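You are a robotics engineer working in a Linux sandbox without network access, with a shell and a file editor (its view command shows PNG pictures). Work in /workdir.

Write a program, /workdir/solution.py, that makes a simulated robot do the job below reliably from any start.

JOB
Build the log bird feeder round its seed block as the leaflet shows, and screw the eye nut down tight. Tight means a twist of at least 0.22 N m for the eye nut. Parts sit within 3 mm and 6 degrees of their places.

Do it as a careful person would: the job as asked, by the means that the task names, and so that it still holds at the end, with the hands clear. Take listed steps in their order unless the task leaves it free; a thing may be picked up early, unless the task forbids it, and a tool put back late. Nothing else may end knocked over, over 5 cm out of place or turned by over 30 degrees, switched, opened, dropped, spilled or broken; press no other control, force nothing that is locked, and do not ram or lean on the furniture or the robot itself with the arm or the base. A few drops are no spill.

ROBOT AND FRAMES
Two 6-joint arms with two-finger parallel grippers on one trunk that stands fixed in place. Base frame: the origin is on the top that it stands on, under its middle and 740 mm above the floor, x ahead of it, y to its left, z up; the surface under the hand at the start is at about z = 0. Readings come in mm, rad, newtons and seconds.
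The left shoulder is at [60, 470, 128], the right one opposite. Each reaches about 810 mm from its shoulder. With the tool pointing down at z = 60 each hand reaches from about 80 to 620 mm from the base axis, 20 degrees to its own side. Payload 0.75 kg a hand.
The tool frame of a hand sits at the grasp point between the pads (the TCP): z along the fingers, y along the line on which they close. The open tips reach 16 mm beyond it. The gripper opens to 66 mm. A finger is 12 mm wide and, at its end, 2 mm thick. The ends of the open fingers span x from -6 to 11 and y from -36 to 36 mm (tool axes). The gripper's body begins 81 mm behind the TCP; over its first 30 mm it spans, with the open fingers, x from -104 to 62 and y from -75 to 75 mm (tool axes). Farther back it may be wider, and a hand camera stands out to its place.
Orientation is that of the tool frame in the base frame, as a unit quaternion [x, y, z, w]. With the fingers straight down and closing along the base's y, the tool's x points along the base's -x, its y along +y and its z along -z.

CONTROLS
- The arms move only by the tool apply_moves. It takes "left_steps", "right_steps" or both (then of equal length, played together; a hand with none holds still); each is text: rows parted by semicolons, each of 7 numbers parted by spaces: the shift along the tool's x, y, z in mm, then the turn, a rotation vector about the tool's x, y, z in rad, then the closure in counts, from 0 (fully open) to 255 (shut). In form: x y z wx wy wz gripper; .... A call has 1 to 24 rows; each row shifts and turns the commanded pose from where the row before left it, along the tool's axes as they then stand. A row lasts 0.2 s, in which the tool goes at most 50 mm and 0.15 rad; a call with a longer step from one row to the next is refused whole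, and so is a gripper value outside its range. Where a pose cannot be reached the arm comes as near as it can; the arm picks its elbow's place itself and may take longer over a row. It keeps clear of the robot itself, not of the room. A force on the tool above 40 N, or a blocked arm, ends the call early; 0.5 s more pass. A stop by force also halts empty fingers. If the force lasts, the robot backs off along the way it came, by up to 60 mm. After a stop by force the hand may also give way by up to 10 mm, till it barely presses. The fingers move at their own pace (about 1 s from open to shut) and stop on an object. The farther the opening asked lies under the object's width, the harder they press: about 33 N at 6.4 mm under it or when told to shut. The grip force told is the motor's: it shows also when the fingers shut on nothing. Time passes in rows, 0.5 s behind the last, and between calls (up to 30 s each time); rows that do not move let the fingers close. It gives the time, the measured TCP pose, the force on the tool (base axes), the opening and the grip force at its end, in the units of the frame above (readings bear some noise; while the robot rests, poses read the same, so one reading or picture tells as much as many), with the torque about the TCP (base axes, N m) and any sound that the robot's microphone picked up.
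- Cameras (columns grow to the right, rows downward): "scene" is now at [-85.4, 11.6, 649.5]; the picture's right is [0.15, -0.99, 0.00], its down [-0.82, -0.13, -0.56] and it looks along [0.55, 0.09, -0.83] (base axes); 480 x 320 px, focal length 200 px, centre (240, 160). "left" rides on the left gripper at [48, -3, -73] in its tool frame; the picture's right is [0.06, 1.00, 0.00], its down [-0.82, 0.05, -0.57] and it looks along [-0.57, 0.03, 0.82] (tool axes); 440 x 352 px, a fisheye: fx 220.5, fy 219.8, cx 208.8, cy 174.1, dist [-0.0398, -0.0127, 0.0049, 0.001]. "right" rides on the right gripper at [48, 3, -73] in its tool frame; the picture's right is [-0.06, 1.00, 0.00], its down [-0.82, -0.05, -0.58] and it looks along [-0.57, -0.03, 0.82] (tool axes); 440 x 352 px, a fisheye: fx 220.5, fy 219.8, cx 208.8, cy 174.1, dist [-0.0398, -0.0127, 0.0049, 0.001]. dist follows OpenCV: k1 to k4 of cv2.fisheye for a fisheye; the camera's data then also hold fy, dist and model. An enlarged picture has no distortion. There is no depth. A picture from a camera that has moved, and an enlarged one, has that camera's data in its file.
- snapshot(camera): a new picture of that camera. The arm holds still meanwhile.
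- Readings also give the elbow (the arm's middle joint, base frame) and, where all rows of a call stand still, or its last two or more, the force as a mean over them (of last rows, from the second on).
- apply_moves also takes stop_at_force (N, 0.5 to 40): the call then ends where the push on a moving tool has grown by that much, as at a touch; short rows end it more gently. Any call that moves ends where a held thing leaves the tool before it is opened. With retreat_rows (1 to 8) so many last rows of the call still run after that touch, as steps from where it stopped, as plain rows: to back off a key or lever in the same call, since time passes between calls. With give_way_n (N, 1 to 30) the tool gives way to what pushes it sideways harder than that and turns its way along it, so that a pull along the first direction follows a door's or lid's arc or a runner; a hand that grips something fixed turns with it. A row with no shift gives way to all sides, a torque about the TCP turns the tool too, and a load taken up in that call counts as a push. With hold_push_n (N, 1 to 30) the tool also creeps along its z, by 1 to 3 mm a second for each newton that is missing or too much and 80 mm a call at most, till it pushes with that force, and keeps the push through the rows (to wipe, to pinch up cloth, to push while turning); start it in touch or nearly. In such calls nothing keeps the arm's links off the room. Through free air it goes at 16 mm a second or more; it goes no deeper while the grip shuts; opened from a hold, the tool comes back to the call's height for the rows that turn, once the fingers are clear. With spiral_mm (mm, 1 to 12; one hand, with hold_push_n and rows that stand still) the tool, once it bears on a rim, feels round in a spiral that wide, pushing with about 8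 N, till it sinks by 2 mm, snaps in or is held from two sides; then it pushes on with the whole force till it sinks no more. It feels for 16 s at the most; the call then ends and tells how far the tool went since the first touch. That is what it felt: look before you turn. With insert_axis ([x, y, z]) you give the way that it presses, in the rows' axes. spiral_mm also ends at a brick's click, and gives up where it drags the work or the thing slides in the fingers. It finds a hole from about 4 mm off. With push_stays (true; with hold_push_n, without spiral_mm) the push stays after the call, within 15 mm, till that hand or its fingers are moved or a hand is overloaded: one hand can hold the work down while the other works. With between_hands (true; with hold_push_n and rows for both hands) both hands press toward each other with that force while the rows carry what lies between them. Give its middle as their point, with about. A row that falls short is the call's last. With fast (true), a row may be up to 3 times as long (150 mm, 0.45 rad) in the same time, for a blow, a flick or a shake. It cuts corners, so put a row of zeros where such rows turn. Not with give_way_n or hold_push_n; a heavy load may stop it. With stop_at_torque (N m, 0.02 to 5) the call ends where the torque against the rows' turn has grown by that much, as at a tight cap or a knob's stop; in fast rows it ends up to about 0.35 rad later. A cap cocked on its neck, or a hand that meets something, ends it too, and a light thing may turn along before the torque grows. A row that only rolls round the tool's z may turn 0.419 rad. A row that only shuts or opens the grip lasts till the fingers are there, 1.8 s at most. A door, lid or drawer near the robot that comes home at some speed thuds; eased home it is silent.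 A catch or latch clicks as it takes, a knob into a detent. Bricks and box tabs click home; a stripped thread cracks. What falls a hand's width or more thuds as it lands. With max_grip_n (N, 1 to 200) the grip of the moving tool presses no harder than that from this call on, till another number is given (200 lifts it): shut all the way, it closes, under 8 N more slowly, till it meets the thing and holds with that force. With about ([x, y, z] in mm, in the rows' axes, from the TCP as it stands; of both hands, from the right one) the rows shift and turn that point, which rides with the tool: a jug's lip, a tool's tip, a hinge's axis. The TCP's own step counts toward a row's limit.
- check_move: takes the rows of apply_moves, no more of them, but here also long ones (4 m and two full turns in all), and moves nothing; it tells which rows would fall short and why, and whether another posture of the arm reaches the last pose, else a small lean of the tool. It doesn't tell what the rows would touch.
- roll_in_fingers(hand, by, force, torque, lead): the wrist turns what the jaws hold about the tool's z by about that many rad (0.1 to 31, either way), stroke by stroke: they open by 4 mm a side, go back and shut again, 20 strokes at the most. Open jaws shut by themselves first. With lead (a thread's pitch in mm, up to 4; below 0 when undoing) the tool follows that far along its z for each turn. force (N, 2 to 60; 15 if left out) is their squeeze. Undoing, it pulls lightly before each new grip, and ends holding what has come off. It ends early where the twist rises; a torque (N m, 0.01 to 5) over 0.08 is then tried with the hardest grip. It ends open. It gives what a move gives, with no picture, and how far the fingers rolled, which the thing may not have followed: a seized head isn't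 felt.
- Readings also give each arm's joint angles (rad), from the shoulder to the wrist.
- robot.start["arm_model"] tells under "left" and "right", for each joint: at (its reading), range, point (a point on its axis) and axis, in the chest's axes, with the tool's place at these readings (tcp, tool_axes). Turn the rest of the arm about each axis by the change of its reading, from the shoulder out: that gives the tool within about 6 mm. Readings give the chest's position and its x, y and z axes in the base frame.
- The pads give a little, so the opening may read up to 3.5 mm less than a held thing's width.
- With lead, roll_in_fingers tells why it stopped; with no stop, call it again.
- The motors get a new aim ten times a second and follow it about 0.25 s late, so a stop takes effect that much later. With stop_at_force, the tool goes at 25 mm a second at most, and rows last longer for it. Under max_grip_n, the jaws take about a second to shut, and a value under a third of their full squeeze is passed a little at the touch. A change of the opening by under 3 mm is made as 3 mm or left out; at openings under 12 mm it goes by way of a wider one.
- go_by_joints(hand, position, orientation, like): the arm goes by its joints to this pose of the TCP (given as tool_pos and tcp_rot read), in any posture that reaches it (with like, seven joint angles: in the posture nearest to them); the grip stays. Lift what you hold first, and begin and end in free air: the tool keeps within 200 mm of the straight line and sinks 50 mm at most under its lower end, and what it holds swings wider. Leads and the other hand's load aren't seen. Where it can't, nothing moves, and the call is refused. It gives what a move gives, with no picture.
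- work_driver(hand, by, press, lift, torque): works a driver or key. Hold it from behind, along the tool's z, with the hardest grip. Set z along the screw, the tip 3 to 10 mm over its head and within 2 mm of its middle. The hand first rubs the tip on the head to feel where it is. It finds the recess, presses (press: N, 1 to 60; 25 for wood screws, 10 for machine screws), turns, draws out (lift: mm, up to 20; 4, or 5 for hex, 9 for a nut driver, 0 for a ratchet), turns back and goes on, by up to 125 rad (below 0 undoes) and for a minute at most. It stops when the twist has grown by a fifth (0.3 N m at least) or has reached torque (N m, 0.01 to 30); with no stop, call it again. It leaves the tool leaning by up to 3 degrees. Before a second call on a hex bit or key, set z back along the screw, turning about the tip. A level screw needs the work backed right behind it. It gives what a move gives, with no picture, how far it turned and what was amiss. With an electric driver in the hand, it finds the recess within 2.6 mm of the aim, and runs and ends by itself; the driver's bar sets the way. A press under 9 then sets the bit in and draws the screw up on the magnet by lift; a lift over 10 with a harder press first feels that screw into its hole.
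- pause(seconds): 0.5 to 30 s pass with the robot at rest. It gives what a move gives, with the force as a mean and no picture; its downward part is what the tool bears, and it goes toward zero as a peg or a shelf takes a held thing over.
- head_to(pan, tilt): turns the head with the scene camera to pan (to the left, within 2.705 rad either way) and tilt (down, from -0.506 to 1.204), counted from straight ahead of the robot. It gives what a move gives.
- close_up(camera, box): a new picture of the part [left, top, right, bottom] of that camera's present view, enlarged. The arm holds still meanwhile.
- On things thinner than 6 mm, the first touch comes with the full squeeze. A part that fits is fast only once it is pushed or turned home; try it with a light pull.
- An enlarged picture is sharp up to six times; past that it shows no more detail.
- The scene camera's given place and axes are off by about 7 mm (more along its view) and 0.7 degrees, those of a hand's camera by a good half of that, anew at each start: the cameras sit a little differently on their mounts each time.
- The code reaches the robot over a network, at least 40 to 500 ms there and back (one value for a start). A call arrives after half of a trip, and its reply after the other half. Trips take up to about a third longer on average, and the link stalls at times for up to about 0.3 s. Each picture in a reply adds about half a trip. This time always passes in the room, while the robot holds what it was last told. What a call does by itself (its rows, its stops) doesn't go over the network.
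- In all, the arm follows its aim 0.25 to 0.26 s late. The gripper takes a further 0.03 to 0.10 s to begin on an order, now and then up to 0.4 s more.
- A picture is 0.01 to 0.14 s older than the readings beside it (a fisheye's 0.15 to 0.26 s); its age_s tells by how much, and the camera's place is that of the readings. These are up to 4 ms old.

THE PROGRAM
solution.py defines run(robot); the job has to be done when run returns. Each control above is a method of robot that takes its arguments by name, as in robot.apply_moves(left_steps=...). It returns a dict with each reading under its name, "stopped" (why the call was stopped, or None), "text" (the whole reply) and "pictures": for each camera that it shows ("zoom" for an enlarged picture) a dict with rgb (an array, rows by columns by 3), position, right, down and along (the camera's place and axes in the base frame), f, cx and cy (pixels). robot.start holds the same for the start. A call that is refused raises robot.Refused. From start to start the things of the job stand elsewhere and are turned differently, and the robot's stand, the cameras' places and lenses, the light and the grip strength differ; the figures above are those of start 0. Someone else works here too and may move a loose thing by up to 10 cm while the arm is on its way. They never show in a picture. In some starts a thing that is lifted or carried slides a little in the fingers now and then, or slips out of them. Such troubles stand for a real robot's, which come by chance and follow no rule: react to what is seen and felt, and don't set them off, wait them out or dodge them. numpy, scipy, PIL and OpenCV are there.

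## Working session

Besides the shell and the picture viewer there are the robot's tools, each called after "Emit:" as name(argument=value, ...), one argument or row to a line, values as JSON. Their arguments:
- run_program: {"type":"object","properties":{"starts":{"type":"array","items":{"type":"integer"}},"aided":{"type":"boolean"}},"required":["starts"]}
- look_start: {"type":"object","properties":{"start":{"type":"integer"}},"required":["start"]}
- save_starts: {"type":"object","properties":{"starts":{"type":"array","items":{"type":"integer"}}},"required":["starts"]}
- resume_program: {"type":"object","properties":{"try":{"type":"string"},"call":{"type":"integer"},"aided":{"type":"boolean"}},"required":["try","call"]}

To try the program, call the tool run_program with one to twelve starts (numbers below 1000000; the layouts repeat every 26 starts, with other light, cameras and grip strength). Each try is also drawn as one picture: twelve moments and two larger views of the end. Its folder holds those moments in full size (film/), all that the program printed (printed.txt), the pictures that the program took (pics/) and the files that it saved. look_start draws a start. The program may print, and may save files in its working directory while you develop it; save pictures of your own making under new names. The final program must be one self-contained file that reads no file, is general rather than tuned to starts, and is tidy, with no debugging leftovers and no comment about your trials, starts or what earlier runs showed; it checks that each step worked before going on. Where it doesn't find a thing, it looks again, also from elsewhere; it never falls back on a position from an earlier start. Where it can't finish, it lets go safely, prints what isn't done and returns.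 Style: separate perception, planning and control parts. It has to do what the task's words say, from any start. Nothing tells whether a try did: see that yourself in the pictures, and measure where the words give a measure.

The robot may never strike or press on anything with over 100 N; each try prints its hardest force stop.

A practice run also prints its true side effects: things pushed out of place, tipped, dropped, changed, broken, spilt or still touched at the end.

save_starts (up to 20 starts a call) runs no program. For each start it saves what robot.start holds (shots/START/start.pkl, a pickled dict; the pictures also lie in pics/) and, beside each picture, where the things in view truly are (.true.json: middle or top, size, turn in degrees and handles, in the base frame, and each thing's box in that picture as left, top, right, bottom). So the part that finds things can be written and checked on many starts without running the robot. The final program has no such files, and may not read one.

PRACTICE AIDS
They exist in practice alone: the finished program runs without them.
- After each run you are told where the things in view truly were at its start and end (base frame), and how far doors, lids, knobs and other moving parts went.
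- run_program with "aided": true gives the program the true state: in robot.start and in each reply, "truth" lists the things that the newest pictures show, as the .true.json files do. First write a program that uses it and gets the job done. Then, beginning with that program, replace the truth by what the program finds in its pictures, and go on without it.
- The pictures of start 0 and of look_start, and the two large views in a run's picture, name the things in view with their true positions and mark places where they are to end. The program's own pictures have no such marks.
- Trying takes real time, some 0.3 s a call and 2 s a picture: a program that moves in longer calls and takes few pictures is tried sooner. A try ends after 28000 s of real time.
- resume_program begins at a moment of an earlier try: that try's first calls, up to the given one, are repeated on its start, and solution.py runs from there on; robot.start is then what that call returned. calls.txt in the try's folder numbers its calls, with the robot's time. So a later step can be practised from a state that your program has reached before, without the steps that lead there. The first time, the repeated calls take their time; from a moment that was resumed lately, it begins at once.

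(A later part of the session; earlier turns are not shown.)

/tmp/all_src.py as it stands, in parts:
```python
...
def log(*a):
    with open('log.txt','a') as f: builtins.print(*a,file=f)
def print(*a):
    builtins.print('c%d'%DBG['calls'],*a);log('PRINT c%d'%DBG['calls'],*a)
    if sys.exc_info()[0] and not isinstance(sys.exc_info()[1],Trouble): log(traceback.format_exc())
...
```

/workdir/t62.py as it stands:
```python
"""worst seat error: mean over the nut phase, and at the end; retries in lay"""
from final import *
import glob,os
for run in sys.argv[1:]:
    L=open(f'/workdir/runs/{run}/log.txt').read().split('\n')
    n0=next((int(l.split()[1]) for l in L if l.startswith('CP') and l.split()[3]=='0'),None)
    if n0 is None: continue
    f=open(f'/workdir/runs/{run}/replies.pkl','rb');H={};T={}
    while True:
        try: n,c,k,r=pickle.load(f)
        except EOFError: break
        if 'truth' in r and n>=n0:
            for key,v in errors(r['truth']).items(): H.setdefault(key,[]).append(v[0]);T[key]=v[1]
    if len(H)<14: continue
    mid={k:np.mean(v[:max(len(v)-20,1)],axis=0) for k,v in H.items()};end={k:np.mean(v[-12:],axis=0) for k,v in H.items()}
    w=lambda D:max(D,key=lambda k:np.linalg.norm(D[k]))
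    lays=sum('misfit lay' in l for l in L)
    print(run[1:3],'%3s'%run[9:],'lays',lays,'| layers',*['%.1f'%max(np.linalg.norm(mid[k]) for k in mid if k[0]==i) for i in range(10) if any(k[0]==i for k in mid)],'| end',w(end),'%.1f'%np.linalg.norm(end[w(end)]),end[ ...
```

```bash
cd /workdir && python3 t62.py $(ls runs | grep -E '^04[3-6]_') 2>&1 | tail -30; for r in 046_start125 046_start128 046_start140 046_start143; do echo $r; grep -E 'misfit lay|judged (log|gable)' runs/$r/log.txt | cut -c1-150; done | head -90
```

```text
44 104 lays 12 | layers 0.6 0.9 1.5 2.0 1.9 1.5 1.3 1.6 0.8 | end (3, 0) 2.0 [-2.  -0.1  0. ] tilt 0
44 107 lays 16 | layers 1.9 0.9 1.8 2.1 1.9 1.8 1.3 1.8 0.9 | end (0, 0) 1.7 [-1.3  1.1  0.5] tilt 0
44 108 lays 14 | layers 1.9 0.8 0.8 0.9 0.8 0.6 0.8 1.3 0.8 | end (0, 0) 1.7 [0.8 1.5 0.5] tilt 0
44 110 lays 16 | layers 1.5 0.7 1.5 2.0 1.5 1.3 1.6 1.1 0.6 | end (0, 0) 2.0 [ 1.3 -1.4  0.5] tilt 0
44  86 lays 15 | layers 1.7 0.8 1.2 1.5 2.0 1.4 1.2 1.4 0.5 | end (4, 1) 2.8 [ 2.8 -0.1  0. ] tilt 0
44  87 lays 12 | layers 1.8 0.9 0.9 1.1 1.7 1.1 1.9 1.3 0.5 | end (0, 0) 2.2 [1.4 1.6 0.5] tilt 0
44  91 lays 13 | layers 1.5 1.4 0.6 1.6 1.4 2.1 1.7 1.4 1.1 | end (5, 1) 2.1 [0.5 2.  0. ] tilt 0
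45 116 lays 13 | layers 1.1 1.0 1.6 0.8 1.1 0.8 1.1 1.1 1.0 | end (4, 1) 1.4 [-1.4  0.2 -0.3] tilt 0
45 118 lays 13 | layers 1.0 0.9 1.4 2.1 1.5 1.7 1.5 1.8 0.3 | end (3, 0) 2.1 [-2.   0.4  0. ] tilt 0
45 119 lays 13 | layers 1.2 1.0 1.1 1.1 0.9 0.6 0.7 1.1 0.3 | end (6, 1) 2.3 [ 2.3  0.  -0.5] tilt 0
45 120 lays 12 | layers 2.1 0.6 1.2 1.8 1.7 1.6 0.7 1.3 1.0 | end (0, 0) 2.1 [-1.8 -0.8  0.5] tilt 0
45 122 lays 17 | layers 2.0 0.9 1.5 2.2 1.7 1.2 0.9 1.6 0.8 | end (3, 0) 2.0 [-1.9  0.5  0. ] tilt 0
46 125 lays 16 | layers 0.7 0.5 0.6 1.0 1.0 1.7 1.8 1.2 0.2 | end (6, 0) 2.7 [-0.3 -2.7 -0.5] tilt 0
46 126 lays 19 | layers 1.6 0.8 1.3 1.1 1.8 0.8 2.2 1.4 0.6 | end (0, 0) 2.0 [ 1.7 -0.9  0.5] tilt 0
46 128 lays 26 | layers 0.8 0.5 0.9 1.7 1.8 1.6 3.4 1.1 1.5 | end (6, 1) 3.1 [ 3.1  0.  -0.2] tilt 5
46 129 lays 18 | layers 2.0 0.9 1.5 1.3 0.9 0.9 1.7 1.3 1.0 | end (0, 0) 2.0 [ 1.1 -1.6  0.5] tilt 0
46 140 lays 14 | layers 2.0 0.3 0.9 1.0 1.7 2.4 3.1 2.1 0.9 | end (6, 0) 3.1 [ 1.9  2.4 -0.5] tilt 0
46 143 lays 18 | layers 0.7 0.4 0.8 1.0 1.8 1.7 1.9 1.4 0.4 | end (6, 0) 2.8 [-1.2  2.4 -0.5] tilt 0
46 149 lays 16 | layers 2.0 0.6 1.0 1.6 0.9 1.9 1.9 1.3 0.9 | end (0, 0) 2.3 [1.  2.  0.5] tilt 0
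046_start125
    misfit lay [[2.3, -0.5, -0.9], [1.8, -0.5, -1.1]]
    judged log True 0.88 0.34 [ 0.9 -0.1  0.2 -0.5  0.2 -0.3] SEAT Terr [-0.1  0.4  0. ] yaw 1 tilt 0/0
    misfit lay [[2.0, 1.6, 1.3], [1.2, 1.6, 0.1]]
    judged log True 0.84 0.33 [ 0.6  0.6  0.1 -0.2 -0.  -0.4] SEAT Terr [0.  0.4 0. ] yaw 0 tilt 0/0
    misfit lay [[1.7, -0.1, -0.1], [1.7, -0.1, -0.9]]
    judged log True 0.71 0.19 [ 0.2  0.1 -0.   0.5 -0.8 -0.2] SEAT Terr [-0.4  0.  -0. ] yaw -1 tilt 0/0
    misfit lay [[0.6, -0.8, -0.1], [0.6, -0.8, -0.4]]
    judged log True 0.59 0.31 [-0.4 -0.8 -0.8 -1.4 -0.2 -0. ] SEAT Terr [0.4 1.  0. ] yaw 0 tilt 180/180
    misfit lay [[-0.4, 0.2, -0.1], [0.1, 0.2, 0.3]]
    judged log True 0.84 0.26 [-0.4 -0.4  0.5 -0.3 -1.2 -0.4] SEAT Terr [ 1.  -0.4  0. ] yaw -0 tilt 0/0
    misfit lay [[0.6, 1.6, -0.1], [1.0, 1.6, 0.9]]
    judged log True 0.80 0.42 [-0.1  1.1  0.2 -0.3 -0.1 -0.3] SEAT Terr [ 0.  -1.6 -0. ] yaw 0 tilt 0/0
    misfit lay [[0.4, 0.5, -0.4], [0.4, 0.1, 0.3]]
    judged log True 0.69 0.28 [ 0.2  0.7  0.2 -1.3 -0.2 -0.3] SEAT Terr [ 0.4 -1.   0. ] yaw 0 tilt 180/180
    misfit lay [[-0.7, -0.3, 0.1], [-0.7, 0.1, 0.7]]
    judged log True 0.86 0.83 [-0.9 -2.   0.7  0.5  0.3 -0. ] SEAT Terr [0.6 2.  0. ] yaw -1 tilt 0/0
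    judged log True 0.80 0.69 [-0.9 -1.6 -0.   0.  -0.   0. ] SEAT Terr [0.6 2.  0. ] yaw -1 tilt 0/0
    judged log True 0.60 0.26 [-0.3 -0.3 -0.5 -1.2  0.3  0.3] SEAT Terr [0.4 1.  0. ] yaw -1 tilt 180/180
    misfit lay [[1.0, -0.8, -0.5], [1.2, -0.7, -0.8]]
    judged log True 0.56 0.26 [ 0.7  0.1 -0.1 -0.   0.3  0.2] SEAT Terr [-1.   0.6 -0. ] yaw 0 tilt 180/0
    misfit lay [[-0.3, -1.0, -1.4], [-0.4, -1.0, -1.3]]
    judged log True 0.82 0.36 [-0.1 -1.   0.4  0.9  0.9 -0.7] SEAT Terr [0.  0.4 0. ] yaw 1 tilt 0/0
    misfit lay [[0.4, 0.3, 0.7], [0.4, -0.2, 0.1]]
    judged gable True 0.77 0.39 [-0.5 -0.6  1.   0.5  0.5  0.8] SEAT Terr [-0.4  0.   0.5] yaw 0 tilt 0/0
    misfit lay [[-0.4, 1.0, 6.4], [-0.4, 1.6, 7.2]]
    misfit lay [[-0.4, 1.8, 6.5], [-0.4, 2.4, 7.5]]
    misfit lay [[2.9, 2.7, 5.8], [2.9, 2.7, 6.4]]
    misfit lay [[-1.0, 0.7, 2.9], [-1.0, 0.4, 4.3]]
    misfit lay [[-1.7, 2.5, 3.0], [-1.7, 2.6, 3.1]]
    judged gable True 0.81 0.63 [-0.8  1.5  0.6  0.4  0.3 -0.1] SEAT Terr [ 1.5 -3.   0.5] yaw -1 tilt 0/0
    judged gable True 0.64 0.69 [ 0.4  1.1 -1.1 -3.4 -0.4 -0.3] SEAT Terr [ 1.5 -3.   0.5] yaw -1 tilt 0/0
046_start128
    misfit lay [[-0.6, 0.0, -0.9], [-0.3, 0.0, -0.8]]
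    judged log True 0.83 0.29 [-0.1 -0.6 -0.3 -0.3  1.4 -0. ] SEAT Terr [-0.   1.4 -0. ] yaw -0 tilt 0/0
    misfit lay [[1.8, 1.0, 1.3], [1.3, 1.0, 0.4]]
    judged log True 0.87 0.39 [ 1.1  0.1  0.4 -0.3 -0.7 -0.4] SEAT Terr [ 0.1 -0.4  0. ] yaw 1 tilt 0/0
    misfit lay [[-1.0, -0.9, -0.6], [-1.0, -1.9, -0.5]]
    judged log True 0.70 0.15 [-0.2 -0.2 -0.2 -0.7 -0.1 -0.2] SEAT Terr [ 0.4 -0.   0. ] yaw 0 tilt 180/180
    misfit lay [[1.1, -0.2, -0.2], [1.1, 0.4, 0.7]]
    judged log True 0.80 0.32 [ 0.7  0.5 -0.7  1.4 -0.5  0. ] SEAT Terr [-1.4  0.  -0. ] yaw -1 tilt 0/0
    misfit lay [[0.7, 1.2, 1.5], [0.1, 1.2, 0.7]]
    judged log True 0.86 0.32 [-0.3  0.3  0.8 -0.3 -1.  -0.8] SEAT Terr [ 0.  -0.6 -0. ] yaw 0 tilt 0/0
    misfit lay [[-0.2, -1.3, 1.3], [0.5, -1.3, 1.6]]
    misfit lay [[-0.1, -0.6, -0.0], [1.0, -0.6, 0.4]]
    judged log True 0.83 0.38 [ 0.4 -1.   0.2 -0.5  0.7 -0.4] SEAT Terr [1.  0.6 0. ] yaw 1 tilt 0/0
    misfit lay [[-0.0, 0.4, -0.2], [-0.0, 1.0, -0.5]]
    judged log True 0.66 0.37 [ 0.3  0.  -0.7 -1.7 -0.4 -0.7] SEAT Terr [-0.6 -0.  -0. ] yaw 1 tilt 180/180
    misfit lay [[-0.1, -1.0, -1.0], [-0.1, -1.4, -1.4]]
    judged log True 0.79 0.52 [-0.3 -0.5 -1.3 -0.4 -0.6 -0.2] SEAT Terr [0.6 1.  0. ] yaw -0 tilt 0/0
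    misfit lay [[0.7, -0.1, 1.3], [1.1, -0.1, 2.3]]
    misfit lay [[0.3, -0.6, 0.1], [0.6, -0.6, 0.8]]
    judged log True 0.78 0.45 [-0.6 -1.1  0.7 -0.4  0.5 -0.5] SEAT Terr [1.  0.6 0. ] yaw 1 tilt 0/0
    misfit lay [[-2.1, 1.9, 3.9], [-1.7, 2.0, 3.0]]
    misfit lay [[-0.1, -0.0, 3.4], [0.1, -0.0, 2.7]]
    misfit lay [[0.4, -2.7, 2.8], [-0.1, -2.8, 2.0]]
    misfit lay [[0.7, 3.0, 2.5], [0.4, 3.0, 1.6]]
    misfit lay [[-1.0, -0.2, 1.2], [-1.1, -0.2, 1.0]]
    judged log False 0.68 0.96 [-2.6  0.2  0.4  1.  -1.7 -0.4] SEAT Terr [ 1.  -1.6 -1. ] yaw 0 tilt 0/13
    judged log False 0.61 1.03 [-1.7  2.2  1.   0.  -0.5 -0.9] SEAT Terr [ 1.  -1.6 -1. ] yaw 0 tilt 0/13
    judged log True 0.78 0.64 [-1.5  0.7 -0.6 -0.6  0.3 -1.1] SEAT Terr [ 1.  -1.6 -1. ] yaw -0 tilt 0/13
    misfit lay [[2.9, 0.9, 3.1], [2.9, 0.5, 4.8]]
    misfit lay [[1.1, 0.3, 3.3], [1.1, 0.2, 4.8]]
    misfit lay [[4.1, -1.1, 4.4], [4.1, -2.1, 5.8]]
    misfit lay [[-0.8, 0.4, 2.7], [-0.8, -0.2, 4.5]]
    misfit lay [[2.6, -1.3, 2.3], [2.6, -2.1, 3.7]]
    judged gable False 0.77 1.47 [ 0.2 -3.5  3.7 -0.7  2.2 -0.1] SEAT Terr [-3.6  5.9 -1.5] yaw -2 tilt 0/2
    judged gable False 0.72 0.96 [ 1.9 -1.7  2.4 -1.2  2.   0.9] SEAT Terr [-3.6  5.9 -1.5] yaw -2 tilt 0/2
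    judged gable False 0.68 0.99 [ 1.7 -2.1  2.1 -1.2  1.8  1.2] SEAT Terr [-3.6  5.9 -1.5] yaw -2 tilt 0/2
    judged gable False 0.82 1.29 [ 1.9 -2.9  2.2 -1.5  1.7  1.5] SEAT Terr [-3.6  6.  -1.5] yaw -2 tilt 0/2
    misfit lay [[-0.8, 1.1, 6.7], [-0.8, 0.8, 7.3]]
    misfit lay [[1.6, -0.2, 6.1], [1.5, -1.1, 7.7]]
    misfit lay [[5.7, 0.3, 5.2], [5.7, 0.1, 6.6]]
    misfit lay [[-0.6, -0.9, 5.0], [-0.6, -1.0, 6.4]]
    misfit lay [[1.8, -1.1, 3.8], [1.8, -1.7, 5.5]]
    judged gable False 0.79 1.07 [ 1.  -0.5  2.7 -0.8 -0.2  0.4] SEAT Terr [-0.4  0.1  0.5] yaw 2 tilt 0/0
    judged gable True 0.89 0.25 [ 0.2  0.3  0.6 -0.   0.6 -0.5] SEAT Terr [-0.4  0.   0.5] yaw 2 tilt 0/0
046_start140
    misfit lay [[0.1, 0.0, -0.2], [0.1, 0.2, 0.6]]
    judged log True 0.79 0.14 [-0.1  0.3 -0.1  0.1  0.6  0.2] SEAT Terr [ 0.4  0.  -0. ] yaw 0 tilt 0/0
    misfit lay [[-0.7, 0.5, -0.8], [-0.7, -0.4, -0.3]]
    judged log True 0.81 0.36 [ 0.7  0.6 -0.3  0.2  0.  -0.4] SEAT Terr [ 0.6 -0.   0. ] yaw 0 tilt 180/180
    misfit lay [[0.6, 0.5, -0.0], [0.3, 0.5, -0.6]]
    judged log True 0.83 0.25 [-0.3 -0.6  0.3 -0.2  0.8 -0.3] SEAT Terr [1.  0.4 0. ] yaw 1 tilt 0/0
    misfit lay [[1.5, 0.8, 0.6], [1.2, 0.8, 0.2]]
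    judged log True 0.74 0.51 [ 1.1 -0.8  0.1 -1.5  0.1 -0.4] SEAT Terr [ 0.  -1.4 -0. ] yaw 1 tilt 0/0
    misfit lay [[-0.1, 0.1, -0.6], [-0.1, -0.7, -0.1]]
    judged log True 0.74 0.16 [ 0.2  0.4 -0.1  0.2  0.6 -0.3] SEAT Terr [ 0.6 -0.   0. ] yaw 1 tilt 180/180
    misfit lay [[-0.2, -1.6, 2.3], [-0.2, -2.1, 1.8]]
    misfit lay [[0.2, 0.4, 0.9], [0.2, -0.5, 0.3]]
```

```bash
cd /workdir && cat src/b_shapes.py | head -100; cat final.py
```

```text
# ======================================================================================
# The shapes of the parts
# ======================================================================================

WOOD, BOARD, RED, COPPER, SEED, ROOFING, STEEL, TRAY, MAT, PAPER, BLACK, ANY = range(12)

# Measures in mm, each in its part's own frame. R: radius; BORE: radius of a hole; HALF: half a length.
LOG_R, LOG_HALF, NOTCH_AT, NOTCH_HALF, NOTCH_FLAT = 11.0, 67.4, 45.0, 10.5, 8.0
FLOOR_HALF, FLOOR_TOP, SILL_Z, ROD_R, ROD_TOP = 85.0, 14.0, 19.0, 2.9, 205.7
SEED_R, SEED_HALF, SEED_BORE = 27.0, 37.5, 4.4
GABLE_HALF_Y, GABLE_EAVE, GABLE_TOP = 6.0, 11.2, 50.0
RIDGE_HALF, RIDGE_HALF_Y, RIDGE_H, ROOF_BORE = 80.0, 11.0, 21.0, 4.4
ROOF_HALF, ROOF_HALF_Y, ROOF_START, ROOF_DROP, ROOF_THICK = 78.2, 88.0, 21.9, 72.0, 6.2
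COLLAR_FOOT_R, COLLAR_TOP_R, COLLAR_H, COLLAR_BORE = 14.0, 11.0, 9.0, 3.75
BOSS_R, BOSS_H, RING_R, RING_WIRE_R, RING_Z = 9.0, 11.0, 13.3, 3.5, 26.0
TRAY_X, TRAY_Y, TRAY_FOOT, TRAY_TOP, RAIL_TOP, RAIL_HALF = 125.0, 150.0, 2.7, 10.7, 18.2, 9.5
TRAY_RAIL_X, TRAY_RAIL_Y, TRAY_RAIL_HALF = -45.0, -110.0, 38.0
PEG_R, PEG_TOP, PEGS = 2.3, 17.5, ((88.0, -111.0), (88.0, -20.0), (88.0, 60.0))
RACK_X, RACK_Y, RACK_ROW, RACK_RAIL_X = 115.0, 150.0, 76.0, 105.5
RACK_SLOTS = np.array([shift(x, y, RAIL_TOP + NOTCH_FLAT) @ turn(Z, 90)
                       for x in range(-88, 89, 44) for y in (-RACK_ROW, RACK_ROW)])
LEAF_HALF, LEAF_BACK, LEAF_TOP, LEAF_THICK, LEAF_BASE, LEAF_RIB = 210.0, 137.0, 263.0, 4.0, 193.0, 125.0

# Cuts through a finger, from its tip back: z, least and greatest x, inner and outer y beyond the opening.
TIP_Z = 16.0
FINGER = ((TIP_Z, -1.7, 8.4, 0.0, 1.55), (-29.0, -17.4, 17.4, 4.35, 21.6), (-41.0, -22.0, 29.0, 5.3, 26.0),
          (-56.0, -25.0, 30.0, 6.5, 28.0), (-77.0, -17.0, 22.0, 6.5, 28.0))


def log_pieces(top_notches=True, lower=-np.inf):
    """Corner sets of a log along x, with a flat notch above and below near each end."""
    whole = circle(LOG_R)
    cut = []
    for a, b in zip(whole, np.roll(whole, -1, axis=0)):
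        top = NOTCH_FLAT if top_notches else np.inf
        if -NOTCH_FLAT <= a[1] <= top:
            cut.append(a)
        for level in (-NOTCH_FLAT, top):
            if (a[1] - level) * (b[1] - level) < 0:
                cut.append(a + (b - a) * (level - a[1]) / (b[1] - a[1]))
    inner, outer = NOTCH_AT - NOTCH_HALF, NOTCH_AT + NOTCH_HALF
    stops = [-LOG_HALF, -outer, -inner, inner, outer, LOG_HALF]
    pieces = [extrude(cut if k % 2 else whole, 0, stops[k], stops[k + 1]) for k in range(5)]
    for piece in pieces:
        piece[:, 2] = np.maximum(piece[:, 2], lower)
    return pieces


def log_shape():
    return Shape([Solid(p, WOOD) for p in log_pieces()])


def gable_shape():
    h = LOG_HALF
    board = extrude([(-h, 0), (h, 0), (h, GABLE_EAVE), (0, GABLE_TOP), (-h, GABLE_EAVE)],
                    1, -GABLE_HALF_Y, GABLE_HALF_Y)
    return Shape([Solid(p, WOOD) for p in log_pieces(top_notches=False)] + [Solid(board, RED)])


def floor_shape():
    h = FLOOR_HALF
    solids = [Solid(block((-h, -h, 0), (h, h, FLOOR_TOP)), BOARD),
              Solid(extrude(circle(ROD_R, 16), 2, FLOOR_TOP, ROD_TOP), STEEL)]
    for side in (-1, 1):
        solids += [Solid(p + (0, side * NOTCH_AT, SILL_Z), WOOD)
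                   for p in log_pieces(lower=FLOOR_TOP - SILL_Z - 0.5)]
    return Shape(solids)


def seed_shape():
    h = SEED_HALF
    return Shape([Solid(extrude(circle(SEED_R, 48), 2, -h, h), SEED)],
                 rim_marks(SEED_BORE, h, 1) + rim_marks(SEED_BORE, -h, -1))


def roof_shape():
    """The ridge runs along x; the origin is the middle of the hole in its top face."""
    solids = [Solid(block((-RIDGE_HALF, -RIDGE_HALF_Y, -RIDGE_H), (RIDGE_HALF, RIDGE_HALF_Y, 0)), WOOD)]
    inner = np.array([RIDGE_HALF_Y, -ROOF_START])
    slope = unit(np.array([ROOF_HALF_Y, -ROOF_DROP + 0.87 * ROOF_THICK]) - inner)
    down = np.array([slope[1], -slope[0]]) * ROOF_THICK
    outer = inner + slope * (ROOF_HALF_Y - inner[0]) / slope[0]
    for side in (-1, 1):
        section = np.array([inner, outer, outer + down, inner + down]) * (side, 1)
        solids.append(Solid(extrude(section, 0, -ROOF_HALF, ROOF_HALF), ROOFING))
    return Shape(solids, rim_marks(ROOF_BORE, 0, 1))


def collar_shape():
    """The origin is the middle of the wide face."""
    cone = np.vstack([np.insert(circle(COLLAR_FOOT_R), 2, 0, axis=1),
                      np.insert(circle(COLLAR_TOP_R), 2, COLLAR_H, axis=1)])
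    return Shape([Solid(cone, COPPER)],
                 rim_marks(COLLAR_BORE, COLLAR_H, 1) + rim_marks(COLLAR_BORE, 0, -1), step=2.0)


def nut_shape():
    """The origin is the mouth of the thread; the ring stands in the x-z plane."""
    solids = [Solid(extrude(circle(BOSS_R), 2, 0, BOSS_H), STEEL)]
    tube = np.insert(circle(RING_WIRE_R, 16), 2, 0, axis=1) + (RING_R, 0, 0)
"""final.py RUN...: last true pose of each seat's part relative to the floor (from aided replies)"""
import sys,pickle,numpy as np,re
from dev import *
NAME={'notched log':LOG,'gable':GABLE,'seed block':SEED_BLOCK,'feeder roof':ROOF,'copper collar':COLLAR,'eye nut':NUT}
def errors(truth):
    f=[t for t in truth if t['name']=='feeder floor']
    if not f: return {}
    F=shift(*f[0]['centre'][:2])@turn(Z,f[0]['yaw']%180);out={}
    for t in truth:
        k=NAME.get(t['name'])
        if not k: continue
        p=carry(inverse(F),np.array(t['centre'],float))
        for i,(kind,seats) in enumerate(STEPS):
            for j,s in enumerate(seats):
                e=p-carry(s,kind.centre)
                if kind is NUT: e[2]=p[2]-219
                if kind is k and np.linalg.norm(e)<9: out[i,j]=(s[:3,:3].T@e,t.get('tilt'))
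    return out
if __name__=='__main__':
  for run in sys.argv[1:]:
    f=open(f'/workdir/runs/{run}/replies.pkl','rb');H={}
    while True:
        try: n,c,k,r=pickle.load(f)
        except EOFError: break
        if 'truth' in r:
            for key,v in errors(r['truth']).items(): H.setdefault(key,[]).append(v)
    out=[]
    for key in sorted(H):
        e=np.mean([v[0] for v in H[key][-25:]],axis=0);out.append('%.1f'%np.linalg.norm(e)+('(%.0f,%.0f,%.0f)'%tuple(e) if np.linalg.norm(e)>2.2 else ''))
    print(run[1:3],run[9:],*out)
```

```bash
cd /workdir && grep -h '    dip' runs/046_*/log.txt runs/045_*/log.txt | cut -c1-60 | head -70 | paste - - ; cat t58.py
```

```text
    dip 11.4 moved [  2.5  -2.9 -11.7]	    dip 12.3 moved [  1.5  -2.5 -16. ]
    dip 11.8 moved [  1.3  -1.6 -11.4]	    dip 8.8 moved [ 0.4 -0.9 -6.1]
    dip -14.0 moved [-1.7  2.1  0.5]	    dip 0.0 moved [-0.1  0.4 -0.5]
    dip 10.1 moved [  2.3  -1.2 -11.2]	    dip 12.6 moved [  1.7  -1.5 -12.1]
    dip 11.9 moved [ 0.6 -1.7 -9.5]	    dip 7.3 moved [-0.1 -0.1 -2.3]
    dip -14.0 moved [-1.7 -0.6  0.7]	    dip 0.0 moved [-1.3  0.4  0.3]
    dip 12.6 moved [  1.   -2.4 -11.8]	    dip 12.0 moved [  0.5  -2.  -12.1]
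    dip 12.7 moved [  0.3  -1.6 -14.7]	    dip 8.0 moved [ 0.2 -0.8 -5.8]
    dip -14.0 moved [-2.1  1.   0.6]	    dip 0.0 moved [ 0.1 -0.1  0.4]
    dip 12.3 moved [  2.6  -2.2 -10.7]	    dip 12.1 moved [  0.3  -1.1 -13.9]
    dip 13.0 moved [ 1.2 -1.1 -8.8]	    dip 6.5 moved [ 1.2 -0.8 -4.3]
    dip -14.0 moved [-0.4  0.4  0.5]	    dip 0.0 moved [-0.3  0.2 -0.3]
    dip 13.3 moved [  3.4  -2.3 -12. ]	    dip 11.7 moved [  1.5  -1.3 -14.2]
    dip 12.7 moved [  1.8  -0.9 -10.2]	    dip 6.7 moved [ 0.6 -1.1 -4.6]
    dip -14.0 moved [-1.1  1.5  0.8]	    dip 0.0 moved [-0.3 -0.1 -0.2]
    dip 12.5 moved [  3.4  -1.3 -17.5]	    dip 11.7 moved [  0.5  -1.3 -11.5]
    dip 12.2 moved [  1.5  -0.9 -10.7]	    dip 6.9 moved [ 0.9 -0.4 -0.4]
    dip -14.0 moved [-1.6  2.1  1. ]	    dip 0.0 moved [ 0.2  0.4 -0.4]
    dip 12.5 moved [  2.1  -2.8 -12.2]	    dip 12.6 moved [  2.5   1.6 -13.5]
    dip 12.5 moved [ 0.2 -1.2 -9.1]	    dip 8.0 moved [ 1.  -0.8 -5. ]
    dip -14.0 moved [-1.   0.8  0.9]	    dip 0.0 moved [-0.2  0.   0.3]
    dip 10.6 moved [  3.2  -1.1 -12.5]	    dip 12.3 moved [  3.9  -1.9 -11.4]
    dip 11.6 moved [  1.4  -2.4 -12.6]	    dip 13.5 moved [  2.1  -1.6 -16.9]
    dip 12.7 moved [  1.   -0.6 -10.3]	    dip 8.3 moved [ 1.3 -0.3 -5.3]
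    dip -14.0 moved [-0.   0.7  0.8]	    dip 0.0 moved [ 0.   0.  -0.2]
    dip 10.7 moved [  2.2  -0.8 -10.9]	    dip 12.2 moved [  2.1  -0.5 -14.9]
    dip 11.8 moved [  1.3  -0.3 -10.4]	    dip 10.6 moved [  0.7  -1.3 -10. ]
    dip 9.1 moved [-0.1  1.7 -5.8]	    dip -14.0 moved [-1.8  0.3 -0.6]
    dip 0.0 moved [-0.8  0.2  0.3]	    dip 12.4 moved [  1.7  -2.  -12.3]
    dip 13.5 moved [  0.5   2.1 -17.8]	    dip 11.8 moved [  1.1  -1.1 -11.3]
    dip 8.0 moved [ 2.5 -1.  -2.1]	    dip -14.0 moved [-1.3 -2.1 12.2]
    dip 8.4 moved [ 1.2  0.3 -3.3]	    dip -14.0 moved [-3.4 -2.9 15.5]
    dip 8.3 moved [ 0.8  1.  -2.4]	    dip -14.0 moved [-3.2  0.7  1.7]
    dip 0.0 moved [-2.  -0.1 -0.6]	    dip 10.8 moved [  1.6  -2.  -10.4]
    dip 10.6 moved [  0.8  -2.1 -11.5]	    dip 12.3 moved [  1.3  -1.9 -12.1]
import os;os.environ['QUIET']='1'
from off import *
run=sys.argv[1];R=replies(run);a,b=int(sys.argv[2]),int(sys.argv[3]);side=sys.argv[4]
cp=max(int(os.path.basename(p)[3:-4]) for p in glob.glob(f'/workdir/runs/{run}/cp_*.bin') if int(os.path.basename(p)[3:-4])<a)
J,_=thaw(run,'cp_%d'%cp);arm=J.rig.arms[side=='right'];aim=arm.aim
np.set_printoptions(precision=2)
print(arm.drift.state[:12],arm.play.state.T)
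for n in range(cp+1,b+1):
    c,k,r=R[n]
    if c=='go_by_joints' and k['hand']==side: aim=pose(k['position'],Rotation.from_quat(k['orientation']).as_matrix())
    for row in k.get(side+'_steps','').split(';') if side+'_steps' in k else ():
        v=np.array(row.split(),float);aim=aim@pose(v[:3],rotation(v[3:6]))
        if n>=a and len(sys.argv)>5: print('     ',aim[:3,3],*arm.plain.postures(aim))
    if n>=a and side+'_steps' in k:
        print(n,aim[:3,3],*arm.plain.postures(aim),'read',r[side+'_tool_pos'],np.array(r[side+'_joint angles'])[Linkage.REAL]);print('   ',[l for l in r['text'].split('\n') if not l.startswith(('left','right','t:','chest','head p','truth'))])
```

```bash
cd /workdir && for r in 046_start125 046_start128 046_start140 046_start143 046_start149; do echo $r; grep '^stroke' runs/$r/log.txt | sed -E 's/.*floor (\[[^]]*\]).*/\1/' | tr -d '\n' | cut -c1-700; echo; done
```

```text
046_start125
[444.9  13.4   2.3][445.7  15.3   2.1][446.2  15.6   1.9][447.8  14.1   1. ][448.9  14.8   0.5][448.7  12.6   0.1][449.5  13.4  -0.5][449.2  12.2  -0.7][452.4  15.7  -1.6][452.9  13.2  -2.1][454.4  13.3  -2.4][455.1  10.9  -3.3][457.4  12.3  -3.8][456.6  11.8  -4. ][458.5  12.9  -4.3][457.6  11.9  -4.9][459.6  12.5  -5.4][461.1  10.1  -6. ][463.3  10.8  -6.8][463.5   9.7  -7.3][464.6   9.9  -8.1][467.2   5.4  -8.9][469.6   6.7 -10.2][469.3   6.3 -10.5][472.3   6.4 -11.5][471.8   6.8 -12.9][473.6   7.9 -17. ]

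046_start128
[408.2  32.4   1.4][408.9  34.4   0.9][410.2  31.8   0.2][410.3  32.6  -0.2][411.6  29.6  -0.4][412.   31.5  -1.2][413.6  28.7  -1.6][413.9  31.4  -3.1][416.8  27.3  -3.3][417.5  31.9  -4.3][419.   29.6  -4.7][419.4  32.   -5.8][421.5  28.1  -6.5][422.1  30.8  -7.2][423.9  27.2  -7.6][425.2  29.3  -8.4][426.5  26.7  -8.7][426.8  28.7  -9.3][427.8  24.  -10.3][428.4  27.7 -13.9][428.1  28.2 -19.4]

046_start140
[414.   95.6  89.1][413.1  97.1  88.5][413.8  97.7  88.7][413.1  97.9  87.7][414.2  99.6  88.2][414.3  98.7  87.6][415.3 100.   87.9][414.6 100.1  87.2][414.  101.8  87.3][412.4 101.1  86.6][413.8 102.9  86.9][414.  102.7  86.2][414.9 103.6  86. ][415.1 102.9  85.1][415.3 103.7  85. ][414.3 103.4  84.4][415.3 104.7  84.4][416.2 104.9  83.9][416.  106.8  83.9][414.7 105.4  83.1][416.3 106.3  83.1][415.2 105.   82.6][415.  106.6  82.4][414.8 104.8  82.3][414.4 105.9  82. ][414.3 103.7  80.8]

046_start143
[502.4  54.5 -85.3][501.7  53.9 -85.1][500.5  55.4 -85.7][501.7  56.5 -85.7][500.7  58.1 -86.4][502.1  58.3 -86.5][500.3  58.4 -86.9][502.6  58.  -87. ][501.6  58.5 -87.4][502.7  59.  -87.5][502.9  59.7 -88.1][504.2  60.3 -88. ][503.   61.4 -88.5][503.4  61.6 -88.5][502.6  62.3 -89.1][503.1  62.9 -89.1][503.3  62.6 -89.5][507.1  61.6 -89.3][505.1  60.9 -89.9][506.2  61.6 -89.9][505.6  60.7 -90.4][506.9  61.1 -90.1][505.3  60.8 -90.9][505.7  62.  -90.8][504.6  61.9 -91.9][504.7  62.7 -91.7][502.6  61.  -93. ][502.9  61.4 -93.7]

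046_start149
[467.1 -46.1  98.5][468.8 -45.5  98.5][468.3 -45.6  97.9][470.2 -43.4  97.6][469.2 -43.7  96.8][471.1 -41.8  96.7][470.3 -42.6  96.4][473.2 -41.5  95.9][472.2 -42.6  95.7][473.8 -39.6  95.4][472.5 -42.   94.9][474.2 -38.5  94.6][474.1 -38.9  93.7][472.3 -35.4  94.1][469.  -36.1  94.1][469.6 -34.4  94.1][467.1 -34.2  93.9][468.2 -33.1  93.6][464.1 -34.4  93.2][465.  -32.   93.6][462.2 -33.2  93.3][460.5 -28.4  93.2][457.4 -30.6  92.9][455.  -28.   92.5][456.1 -26.9  92.1][452.1 -29.   91.6][448.9 -23.4  89.8]
```

```bash
cd /workdir && cat > t72.py <<'EOF'
import sys,re,glob,numpy as np
for f in sorted(glob.glob('runs/04[4-6]_*/log.txt')):
    cur=[]
    for l in open(f):
        if 'misfit lay' in l: cur.append(np.array(eval(l.split('lay')[1])).mean(0))
        elif 'judged' in l and cur:
            if len(cur)>1: print(f[6:8],f[14:17],l.split()[1],' | '.join('%.1f %.1f %.1f'%tuple(c) for c in cur),'=>',l.split('SEAT')[1].strip()[4:])
            cur=[]
        elif l.startswith('CP'): cur=[]
EOF
python3 t72.py | cut -c1-170
```

```text
44 101 log 3.2 1.1 1.4 | 0.7 0.2 0.1 =>  [ 0. -0.  0.] yaw -1 tilt 0/0
44 101 log 0.9 1.2 1.5 | 1.6 0.8 0.0 =>  [-1. -1. -0.] yaw 0 tilt 0/0
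44 101 gable 1.8 -2.3 2.3 | -0.9 -1.7 1.9 | 0.2 -2.4 1.5 =>  [-0.   2.  -1.5] yaw -2 tilt 0/2
44 107 log 1.8 1.6 3.1 | 1.4 0.9 3.7 | 0.8 1.1 3.7 =>  [ 2.  -5.8 -3. ] yaw 0 tilt 1/10
44 107 log -0.6 1.3 5.3 | 0.7 0.6 -0.3 =>  [-1.2 -1.  -0. ] yaw -0 tilt 180/180
44 108 gable -0.8 0.8 5.2 | -0.2 1.6 8.6 | -1.2 0.1 10.0 =>  [ 0.5 -1.6  0.5] yaw -1 tilt 0/0
44 110 log 1.4 -0.4 1.2 | 0.0 -1.1 -0.5 =>  [-3.5  1.7  0. ] yaw -0 tilt 0/180
44 110 gable -0.8 -0.7 3.0 | 0.2 -0.6 1.8 | 0.8 -1.7 2.3 =>  [-5.4  1.4 -0.5] yaw -1 tilt 0/12
44 86/ gable -2.1 0.2 4.2 | 0.1 1.2 -0.4 =>  [2.  1.  0.5] yaw 0 tilt 0/0
44 86/ gable -0.8 0.1 1.6 | -2.0 1.2 1.4 | -0.2 -1.9 1.6 =>  [1.  1.  0.5] yaw 1 tilt 0/0
44 91/ gable 0.2 0.3 5.1 | 1.2 -0.1 -0.1 =>  [0.9 1.4 0.5] yaw 0 tilt 0/0
45 116 log 0.2 -0.6 1.7 | 0.9 1.6 0.3 =>  [ 0. -1. -0.] yaw -1 tilt 0/0
45 118 log 2.0 2.0 1.9 | 1.1 1.6 0.7 =>  [ 0.6 -0.2 -0. ] yaw 0 tilt 0/0
45 119 log -0.4 0.5 2.1 | 0.0 0.4 0.3 =>  [ 0.2 -0.4 -0. ] yaw 1 tilt 0/0
45 122 log 0.8 -1.6 1.4 | 0.8 -1.2 -0.3 =>  [-0.2  1.   0. ] yaw 0 tilt 0/0
45 122 log 0.4 -2.3 2.4 | 1.3 0.1 1.5 | 1.8 0.0 0.7 =>  [-1.2 -1.   0. ] yaw 0 tilt 0/0
45 122 gable 0.2 -0.9 1.8 | 1.4 -0.4 1.8 | 1.6 -1.1 0.9 =>  [-1.  -0.2  0.5] yaw 0 tilt 1/0
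45 123 log 2.3 2.0 3.5 | 1.0 1.6 3.9 | 2.0 0.2 3.1 =>  [ 0.5 -6.  -3. ] yaw 1 tilt 0/10
45 123 log -0.1 2.8 5.3 | -0.3 0.6 6.0 | 0.6 2.5 5.4 =>  [ 0.4 -3.  -6. ] yaw 1 tilt 0/2
45 123 gable -1.1 -0.9 7.5 | 1.4 -1.4 7.2 | 2.2 -1.1 6.0 =>  [ 2.4  3.1 -5.5] yaw -1 tilt 0/3
45 123 gable 1.1 -1.9 5.8 | 2.1 -1.6 6.5 | 0.9 -1.2 5.7 =>  [ 4.3  5.2 -3.5] yaw -1 tilt 0/2
45 123 gable -0.5 0.6 3.6 | 1.5 -1.1 1.9 | 1.1 -1.6 1.7 =>  [ 4.2  6.2 -2.5] yaw -2 tilt 0/2
45 123 gable 1.1 3.1 5.2 | 0.8 3.2 4.3 | 1.6 2.2 3.4 =>  [-87.4 -10.4  -3. ] yaw -1 tilt 0/2
46 125 gable -0.4 1.3 6.8 | -0.4 2.1 7.0 | 2.9 2.7 6.1 | -1.0 0.6 3.6 | -1.7 2.5 3.0 =>  [ 1.5 -3.   0.5] yaw -1 tilt 0/0
46 126 log -0.7 -1.7 4.3 | 0.3 -0.8 -0.4 =>  [ 0.3 -0.6  0. ] yaw 0 tilt 0/0
46 126 log -0.6 -2.3 2.5 | 0.2 -0.3 -0.2 =>  [0.6 0.3 0. ] yaw 2 tilt 0/0
46 126 gable 0.4 1.4 3.8 | -0.4 1.6 3.8 | 4.3 -0.2 4.1 | -0.6 0.6 2.7 | 1.9 0.9 1.1 =>  [-2.2  0.6  0.5] yaw 1 tilt 0/0
46 126 gable -0.3 0.9 8.8 | 0.8 -0.2 0.5 =>  [ 1.2 -0.6  0.5] yaw 1 tilt 0/0
46 128 log 0.1 -1.3 1.5 | 0.5 -0.6 0.2 =>  [1.  0.6 0. ] yaw 1 tilt 0/0
46 128 log 0.9 -0.1 1.8 | 0.4 -0.6 0.5 =>  [1.  0.6 0. ] yaw 1 tilt 0/0
46 128 log -1.9 1.9 3.5 | 0.0 0.0 3.0 | 0.2 -2.8 2.4 | 0.6 3.0 2.0 | -1.1 -0.2 1.1 =>  [ 1.  -1.6 -1. ] yaw 0 tilt 0/13
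46 128 gable 2.9 0.7 4.0 | 1.1 0.2 4.0 | 4.1 -1.6 5.1 | -0.8 0.1 3.6 | 2.6 -1.7 3.0 =>  [-3.6  5.9 -1.5] yaw -2 tilt 0/2
46 128 gable -0.8 1.0 7.0 | 1.6 -0.7 6.9 | 5.7 0.2 5.9 | -0.6 -0.9 5.7 | 1.8 -1.4 4.7 =>  [-0.4  0.1  0.5] yaw 2 tilt 0/0
46 129 log 0.0 -1.2 3.5 | 0.3 0.7 -0.2 =>  [ 0.6 -0.7  0. ] yaw 1 tilt 0/0
46 129 log -0.3 -2.7 1.4 | 0.1 -0.4 -0.1 =>  [0.3 0.4 0. ] yaw -0 tilt 0/0
46 129 gable -0.8 1.7 3.0 | -1.8 -0.3 4.3 | 2.2 -3.2 2.6 | -1.4 -0.3 1.9 | -0.6 -0.3 0.3 =>  [-0.4 -0.7  0.5] yaw 0 tilt 0/0
46 140 log -0.2 -1.9 2.0 | 0.2 -0.0 0.6 =>  [-0.6  0.  -0. ] yaw -1 tilt 0/0
46 140 log -1.1 -1.7 2.3 | 0.8 0.0 0.5 =>  [1.  0.6 0. ] yaw 0 tilt 0/0
46 143 log 0.9 0.0 1.7 | -0.6 0.5 0.6 =>  [0.9 0.4 0. ] yaw 0 tilt 0/0
46 143 gable 0.9 -0.4 1.6 | 0.2 1.1 6.8 | 0.6 -2.5 2.9 | 0.0 2.5 3.0 | -0.6 0.2 -0.3 =>  [ 1.  -0.6  0.5] yaw -1 tilt 0/0
46 143 gable -1.1 1.1 6.7 | 0.6 -1.1 0.6 =>  [-1.   1.6  0.5] yaw -1 tilt 0/0
46 149 gable -0.9 1.1 5.2 | -0.2 1.9 5.2 | 1.8 -2.9 5.0 | -0.5 2.2 2.2 | 0.3 2.0 1.6 =>  [ 1.4 -1.   0.5] yaw -1 tilt 0/0
```

```bash
cd /workdir && grep -n -B12 -A3 'misfit lay.* 6\.[0-9]\]' runs/046_start143/log.txt | cut -c1-170 | tail -42; cat calls.py
```

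```text
163-  L73 c353 l share 0.77/2900 0.85/800 hand [-1.   0.9 -0.9  0.1 -0.2 -0. ] tgt [-0.1  0.5 -0.1 -0.1 -0.  -0.2] fl [0.4 2.1 0. ] Terr [-2.1  0.7 -1.2] yaw -0 tilt 0/0 
164-  grip left 11.0 19.3
165-  L74 c362 l share 0.65/2530 0.82/820 hand [ 0.6 -1.5  0.8  0.3  0.   0. ] held [0.4 1.6 0.4 0.2 0.2 0. ] fl [-0.3 -1.6  0.9] Terr [ 1.  -0.   0.6] yaw -0 tilt 1/0  B
166-  L75 c364 l share 0.65/2511 0.78/825 hand [ 0.1 -0.1  0.4  0.1 -0.   0. ] held [ 0.   0.1 -0.1 -0.2 -0.  -0.1] fl [-0.  -0.5  0.2] Terr [ 1.3 -0.2 -0.1] yaw -0 tilt 
167-    misfit align [[1.5, -0.6, 6.3], [1.1, -0.6, 6.5]]
168-  L76 c366 l share 0.64/2573 0.79/831 hand [-0.3 -0.2 -0.3  0.  -0.  -0.1] held [-0.  0. -0. -0.  0. -0.] fl [-0.   0.3  0.4] Terr [ 1.5 -0.6  0.5] yaw -1 tilt 0/1  B
169-    misfit align [[0.8, -1.0, 7.8], [0.2, -1.0, 8.1]]
170-  L77 c370 l share 0.65/2529 0.79/830 hand [-0.2 -0.   0.3 -0.  -0.   0. ] held [ 0.   0.   0.1 -0.   0.   0. ] fl [ 0.  -0.4 -0.2] Terr [ 1.1 -0.2  0. ] yaw -1 tilt 
171-    misfit align [[-0.9, 0.4, 7.6], [-0.9, 0.4, 7.4]]
172-    misfit lay [[0.7, -0.4, 1.1], [1.1, -0.4, 2.0]]
173-  L78 c375 l share 0.66/2552 0.77/836 hand [-0.1  0.1 -0.5  0.1  0.   0. ] held [-0.4  0.1 -0.4 -0.3 -1.4  0. ] fl [-0.3 -0.  -0.3] Terr [0.8 0.  0.1] yaw -1 tilt 1/1
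174-    misfit align [[-0.4, 0.1, 8.6], [-0.2, 0.1, 6.5]]
175:    misfit lay [[-0.1, 1.1, 6.2], [0.5, 1.2, 7.3]]
176-  L79 c380 l share 0.66/2591 0.76/834 hand [-0.2 -0.1 -0.1 -0.  -0.  -0. ] held [-0.5  0.1 -0.1 -0.1 -1.1  0. ] fl [0.2 0.1 0. ] Terr [ 0.7 -0.2 -0.3] yaw -0 tilt 1/1
177-    misfit align [[-0.1, -0.2, 10.0], [-0.6, -0.2, 8.2]]
178-  L80 c383 l share 0.65/2537 0.77/833 hand [ 0.4  0.1  0.  -0.1 -0.1  0. ] held [-0.   0.  -0.2 -0.  -0.1 -0. ] fl [-0.3 -0.1 -0.1] Terr [ 0.7  0.  -0.3] yaw -1 tilt 
--
190-    misfit lay [[-0.7, 0.1, -0.6], [-0.4, 0.2, 0.0]]
191-  L85 c405 l share 0.66/2745 0.76/785 hand [-0.1  0.3  0.6 -0.1 -0.1 -0.1] tgt [-0.2  0.6 -0.7  0.4  0.2 -0.1] fl [ 0.3  0.6 -0. ] Terr [ 0.5 -0.6 -0.1] yaw -1 tilt 0
192-    judged gable True 0.76 0.26 [-0.2 -0.5 -0.7 -0.1  0.4 -0. ] SEAT Terr [ 1.  -0.6  0.5] yaw -1 tilt 0/0
193-CP 405 stage 4 try 1 t 762 real 1085
194-take gable cost 0.9 left [468.5 197.1  26.3  -0.6   0.1  -0.1] [ 455.9  197.3   58.5  179.4   23.9 -179.9] w 12.0
195-  L86 c408 l share 0.71/2372 0.88/646 hand [ 0.3  1.6  0.5 -0.3  0.2  0. ] tgt [ 0.2  0.6 -0.1 -0.6 -0.1 -0. ] fl [ 0.7  2.2 -0.6] Terr [-0.7  0.6 -0.5] yaw -1 tilt 1
196-  grip left 11.0 19.8
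197-  L87 c416 l share 0.52/2412 0.44/717 hand [-0.1  0.2  0.9 -0.  -0.1 -0.1] held [ 9.8  0.1 16.9  0.  -0.6 -0.2] fl [-0.6 -0.8  0.4] Terr [-0.1 -0.8 -0.3] yaw -0 tilt 
198-  L88 c418 l share 0.63/2332 0.79/643 hand [-0.  -0.1  0.2  0.1 -0.   0. ] held [ 0.7 -0.3 -0.7  0.4  0.3  0.1] fl [-0.1 -0.2  0. ] Terr [ 0.2 -0.4 -0.3] yaw 0 tilt 0
199-    misfit align [[1.0, 2.2, 7.7], [1.1, 2.2, 6.7]]
200-  L89 c421 l share 0.64/2319 0.78/644 hand [ 0.1  0.1 -0.8  0.1  0.   0. ] held [ 0.2 -0.1 -0.3  0.1  0.4  0. ] fl [-0.3 -0.4  0. ] Terr [ 0.3 -0.5  0.4] yaw -0 tilt 
201-    misfit align [[0.5, 1.0, 8.2], [-0.0, 0.9, 7.6]]
202:    misfit lay [[-1.1, 1.0, 6.2], [-1.0, 1.1, 7.2]]
203-  L90 c426 l share 0.65/2307 0.79/635 hand [-0.1 -0.3  0.1  0.   0.1  0. ] held [ 0.7 -0.1 -1.4  0.1 -0.7 -0.1] fl [ 0.2  0.8 -0.1] Terr [0.1 0.5 0.6] yaw -0 tilt 1/1
204-    misfit align [[0.1, -0.5, 8.3], [0.1, -0.4, 9.9]]
205-    misfit lay [[0.4, -1.1, 0.2], [0.8, -1.1, 1.0]]
import pickle,sys,numpy as np
f=open(f'/workdir/runs/{sys.argv[1]}/replies.pkl','rb');a,b=int(sys.argv[2]),int(sys.argv[3])
while 1:
    try:n,c,k,r=pickle.load(f)
    except EOFError:break
    if a<=n<=b:
        s='left' if 'left_steps' in k or k.get('hand')=='left' else 'right'
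        if c in('snapshot','close_up'): print(n,c,k['camera']);continue
        print(n,c[:5],s[0],len(k.get(s+'_steps','').split(';')),r.get(s+'_tool_pos'),r.get(s+'_opening'),'F',np.round(r.get(s+'_contact_force',0)),'q',np.round(np.array(r.get(s+'_joint angles'))[[0,1,3,4,5,6]],2) if len(sys.argv)>4 else '',(r.get('stopped') or '')[:70],[l for l in r['text'].split('\n') if 'heard' in l.lower()] or '')
```

```bash
cd /workdir && python3 calls.py 046_start143 370 380; python3 calls.py 046_start143 419 430; python3 t58.py 046_start143 420 425 left 2>&1 | grep -v '^    \[' | cut -c1-220 | tail -8
```

```text
370 snapshot left
371 apply l 5 [532.1, 77.0, 143.3] 11.0 F [2. 0. 5.] q   
372 apply l 2 [532.8, 76.6, 140.4] 11.0 F [13. -6. 10.] q   
373 apply l 2 [531.7, 76.9, 141.2] 11.0 F [-16.  10.  -2.] q   
374 apply l 3 [531.3, 76.8, 148.3] 11.0 F [-13.   8.  -4.] q   
375 snapshot left
376 apply l 7 [532.4, 77.4, 142.0] 11.0 F [ 19. -12.   0.] q   
377 apply l 2 [531.8, 77.9, 140.5] 11.0 F [ 18. -11.   4.] q   
378 apply l 2 [531.0, 78.5, 146.5] 11.0 F [-5.  4. -6.] q   
379 apply l 3 [531.5, 73.6, 150.0] 11.0 F [-17.  11.  -5.] q   
380 snapshot left
419 apply l 2 [444.1, 62.1, 172.1] 11.0 F [ 17. -14.   2.] q   
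420 apply l 2 [443.5, 62.1, 174.1] 11.0 F [-12.  11.  -5.] q   
421 snapshot left
422 apply l 6 [443.6, 60.9, 167.1] 11.0 F [ 15. -14.   1.] q   
423 apply l 2 [442.1, 61.7, 165.7] 11.0 F [ 13. -12.   5.] q   
424 apply l 2 [441.4, 62.3, 173.0] 11.0 F [-7.  6. -4.] q   
425 apply l 3 [443.2, 60.8, 174.1] 11.0 F [-13.  11.  -6.] q   
426 snapshot left
427 apply l 6 [444.6, 59.8, 165.8] 11.0 F [-1.  1.  4.] q   
428 apply l 2 [444.1, 59.6, 165.5] 11.0 F [ 8. -5. 15.] q   
429 apply l 2 [443.8, 60.2, 165.7] 11.0 F [-10.  10.  -2.] q   
430 apply l 2 [443.8, 60.2, 165.7] 19.2 F [-1.  1.  0.] q   
[-0.02  0.   -0.01  0.02  0.02 -0.04 10.43 -9.16 -1.09 -0.   -0.    0.  ] [[-0.   -0.03 -0.01  0.    0.    0.  ]
 [ 0.    0.02  0.01  0.    0.    0.  ]]
420 [444.4   60.88 185.49] [ 0.72  0.49  1.08  0.29  1.25 -0.82] 548.4571334729527 read [443.5, 62.1, 174.1] [ 0.72  0.5   1.09  0.29  1.24 -0.82]
422 [441.7   61.42 189.45] [ 0.72  0.46  1.12  0.31  1.21 -0.83] 542.5072254185905 read [443.6, 60.9, 167.1] [ 0.72  0.5   1.11  0.29  1.22 -0.82]
423 [440.46  62.72 179.45] [ 0.72  0.45  1.16  0.31  1.17 -0.84] 536.536889525101 read [442.1, 61.7, 165.7] [ 0.72  0.48  1.16  0.3   1.18 -0.84]
424 [441.7   61.42 189.45] [ 0.72  0.46  1.12  0.31  1.21 -0.83] 542.5072254185905 read [441.4, 62.3, 173.0] [ 0.72  0.48  1.13  0.3   1.2  -0.83]
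425 [443.08  59.34 185.38] [ 0.72  0.49  1.08  0.3   1.24 -0.82] 547.4691532137495 read [443.2, 60.8, 174.1] [ 0.72  0.5   1.1   0.3   1.23 -0.82]
```

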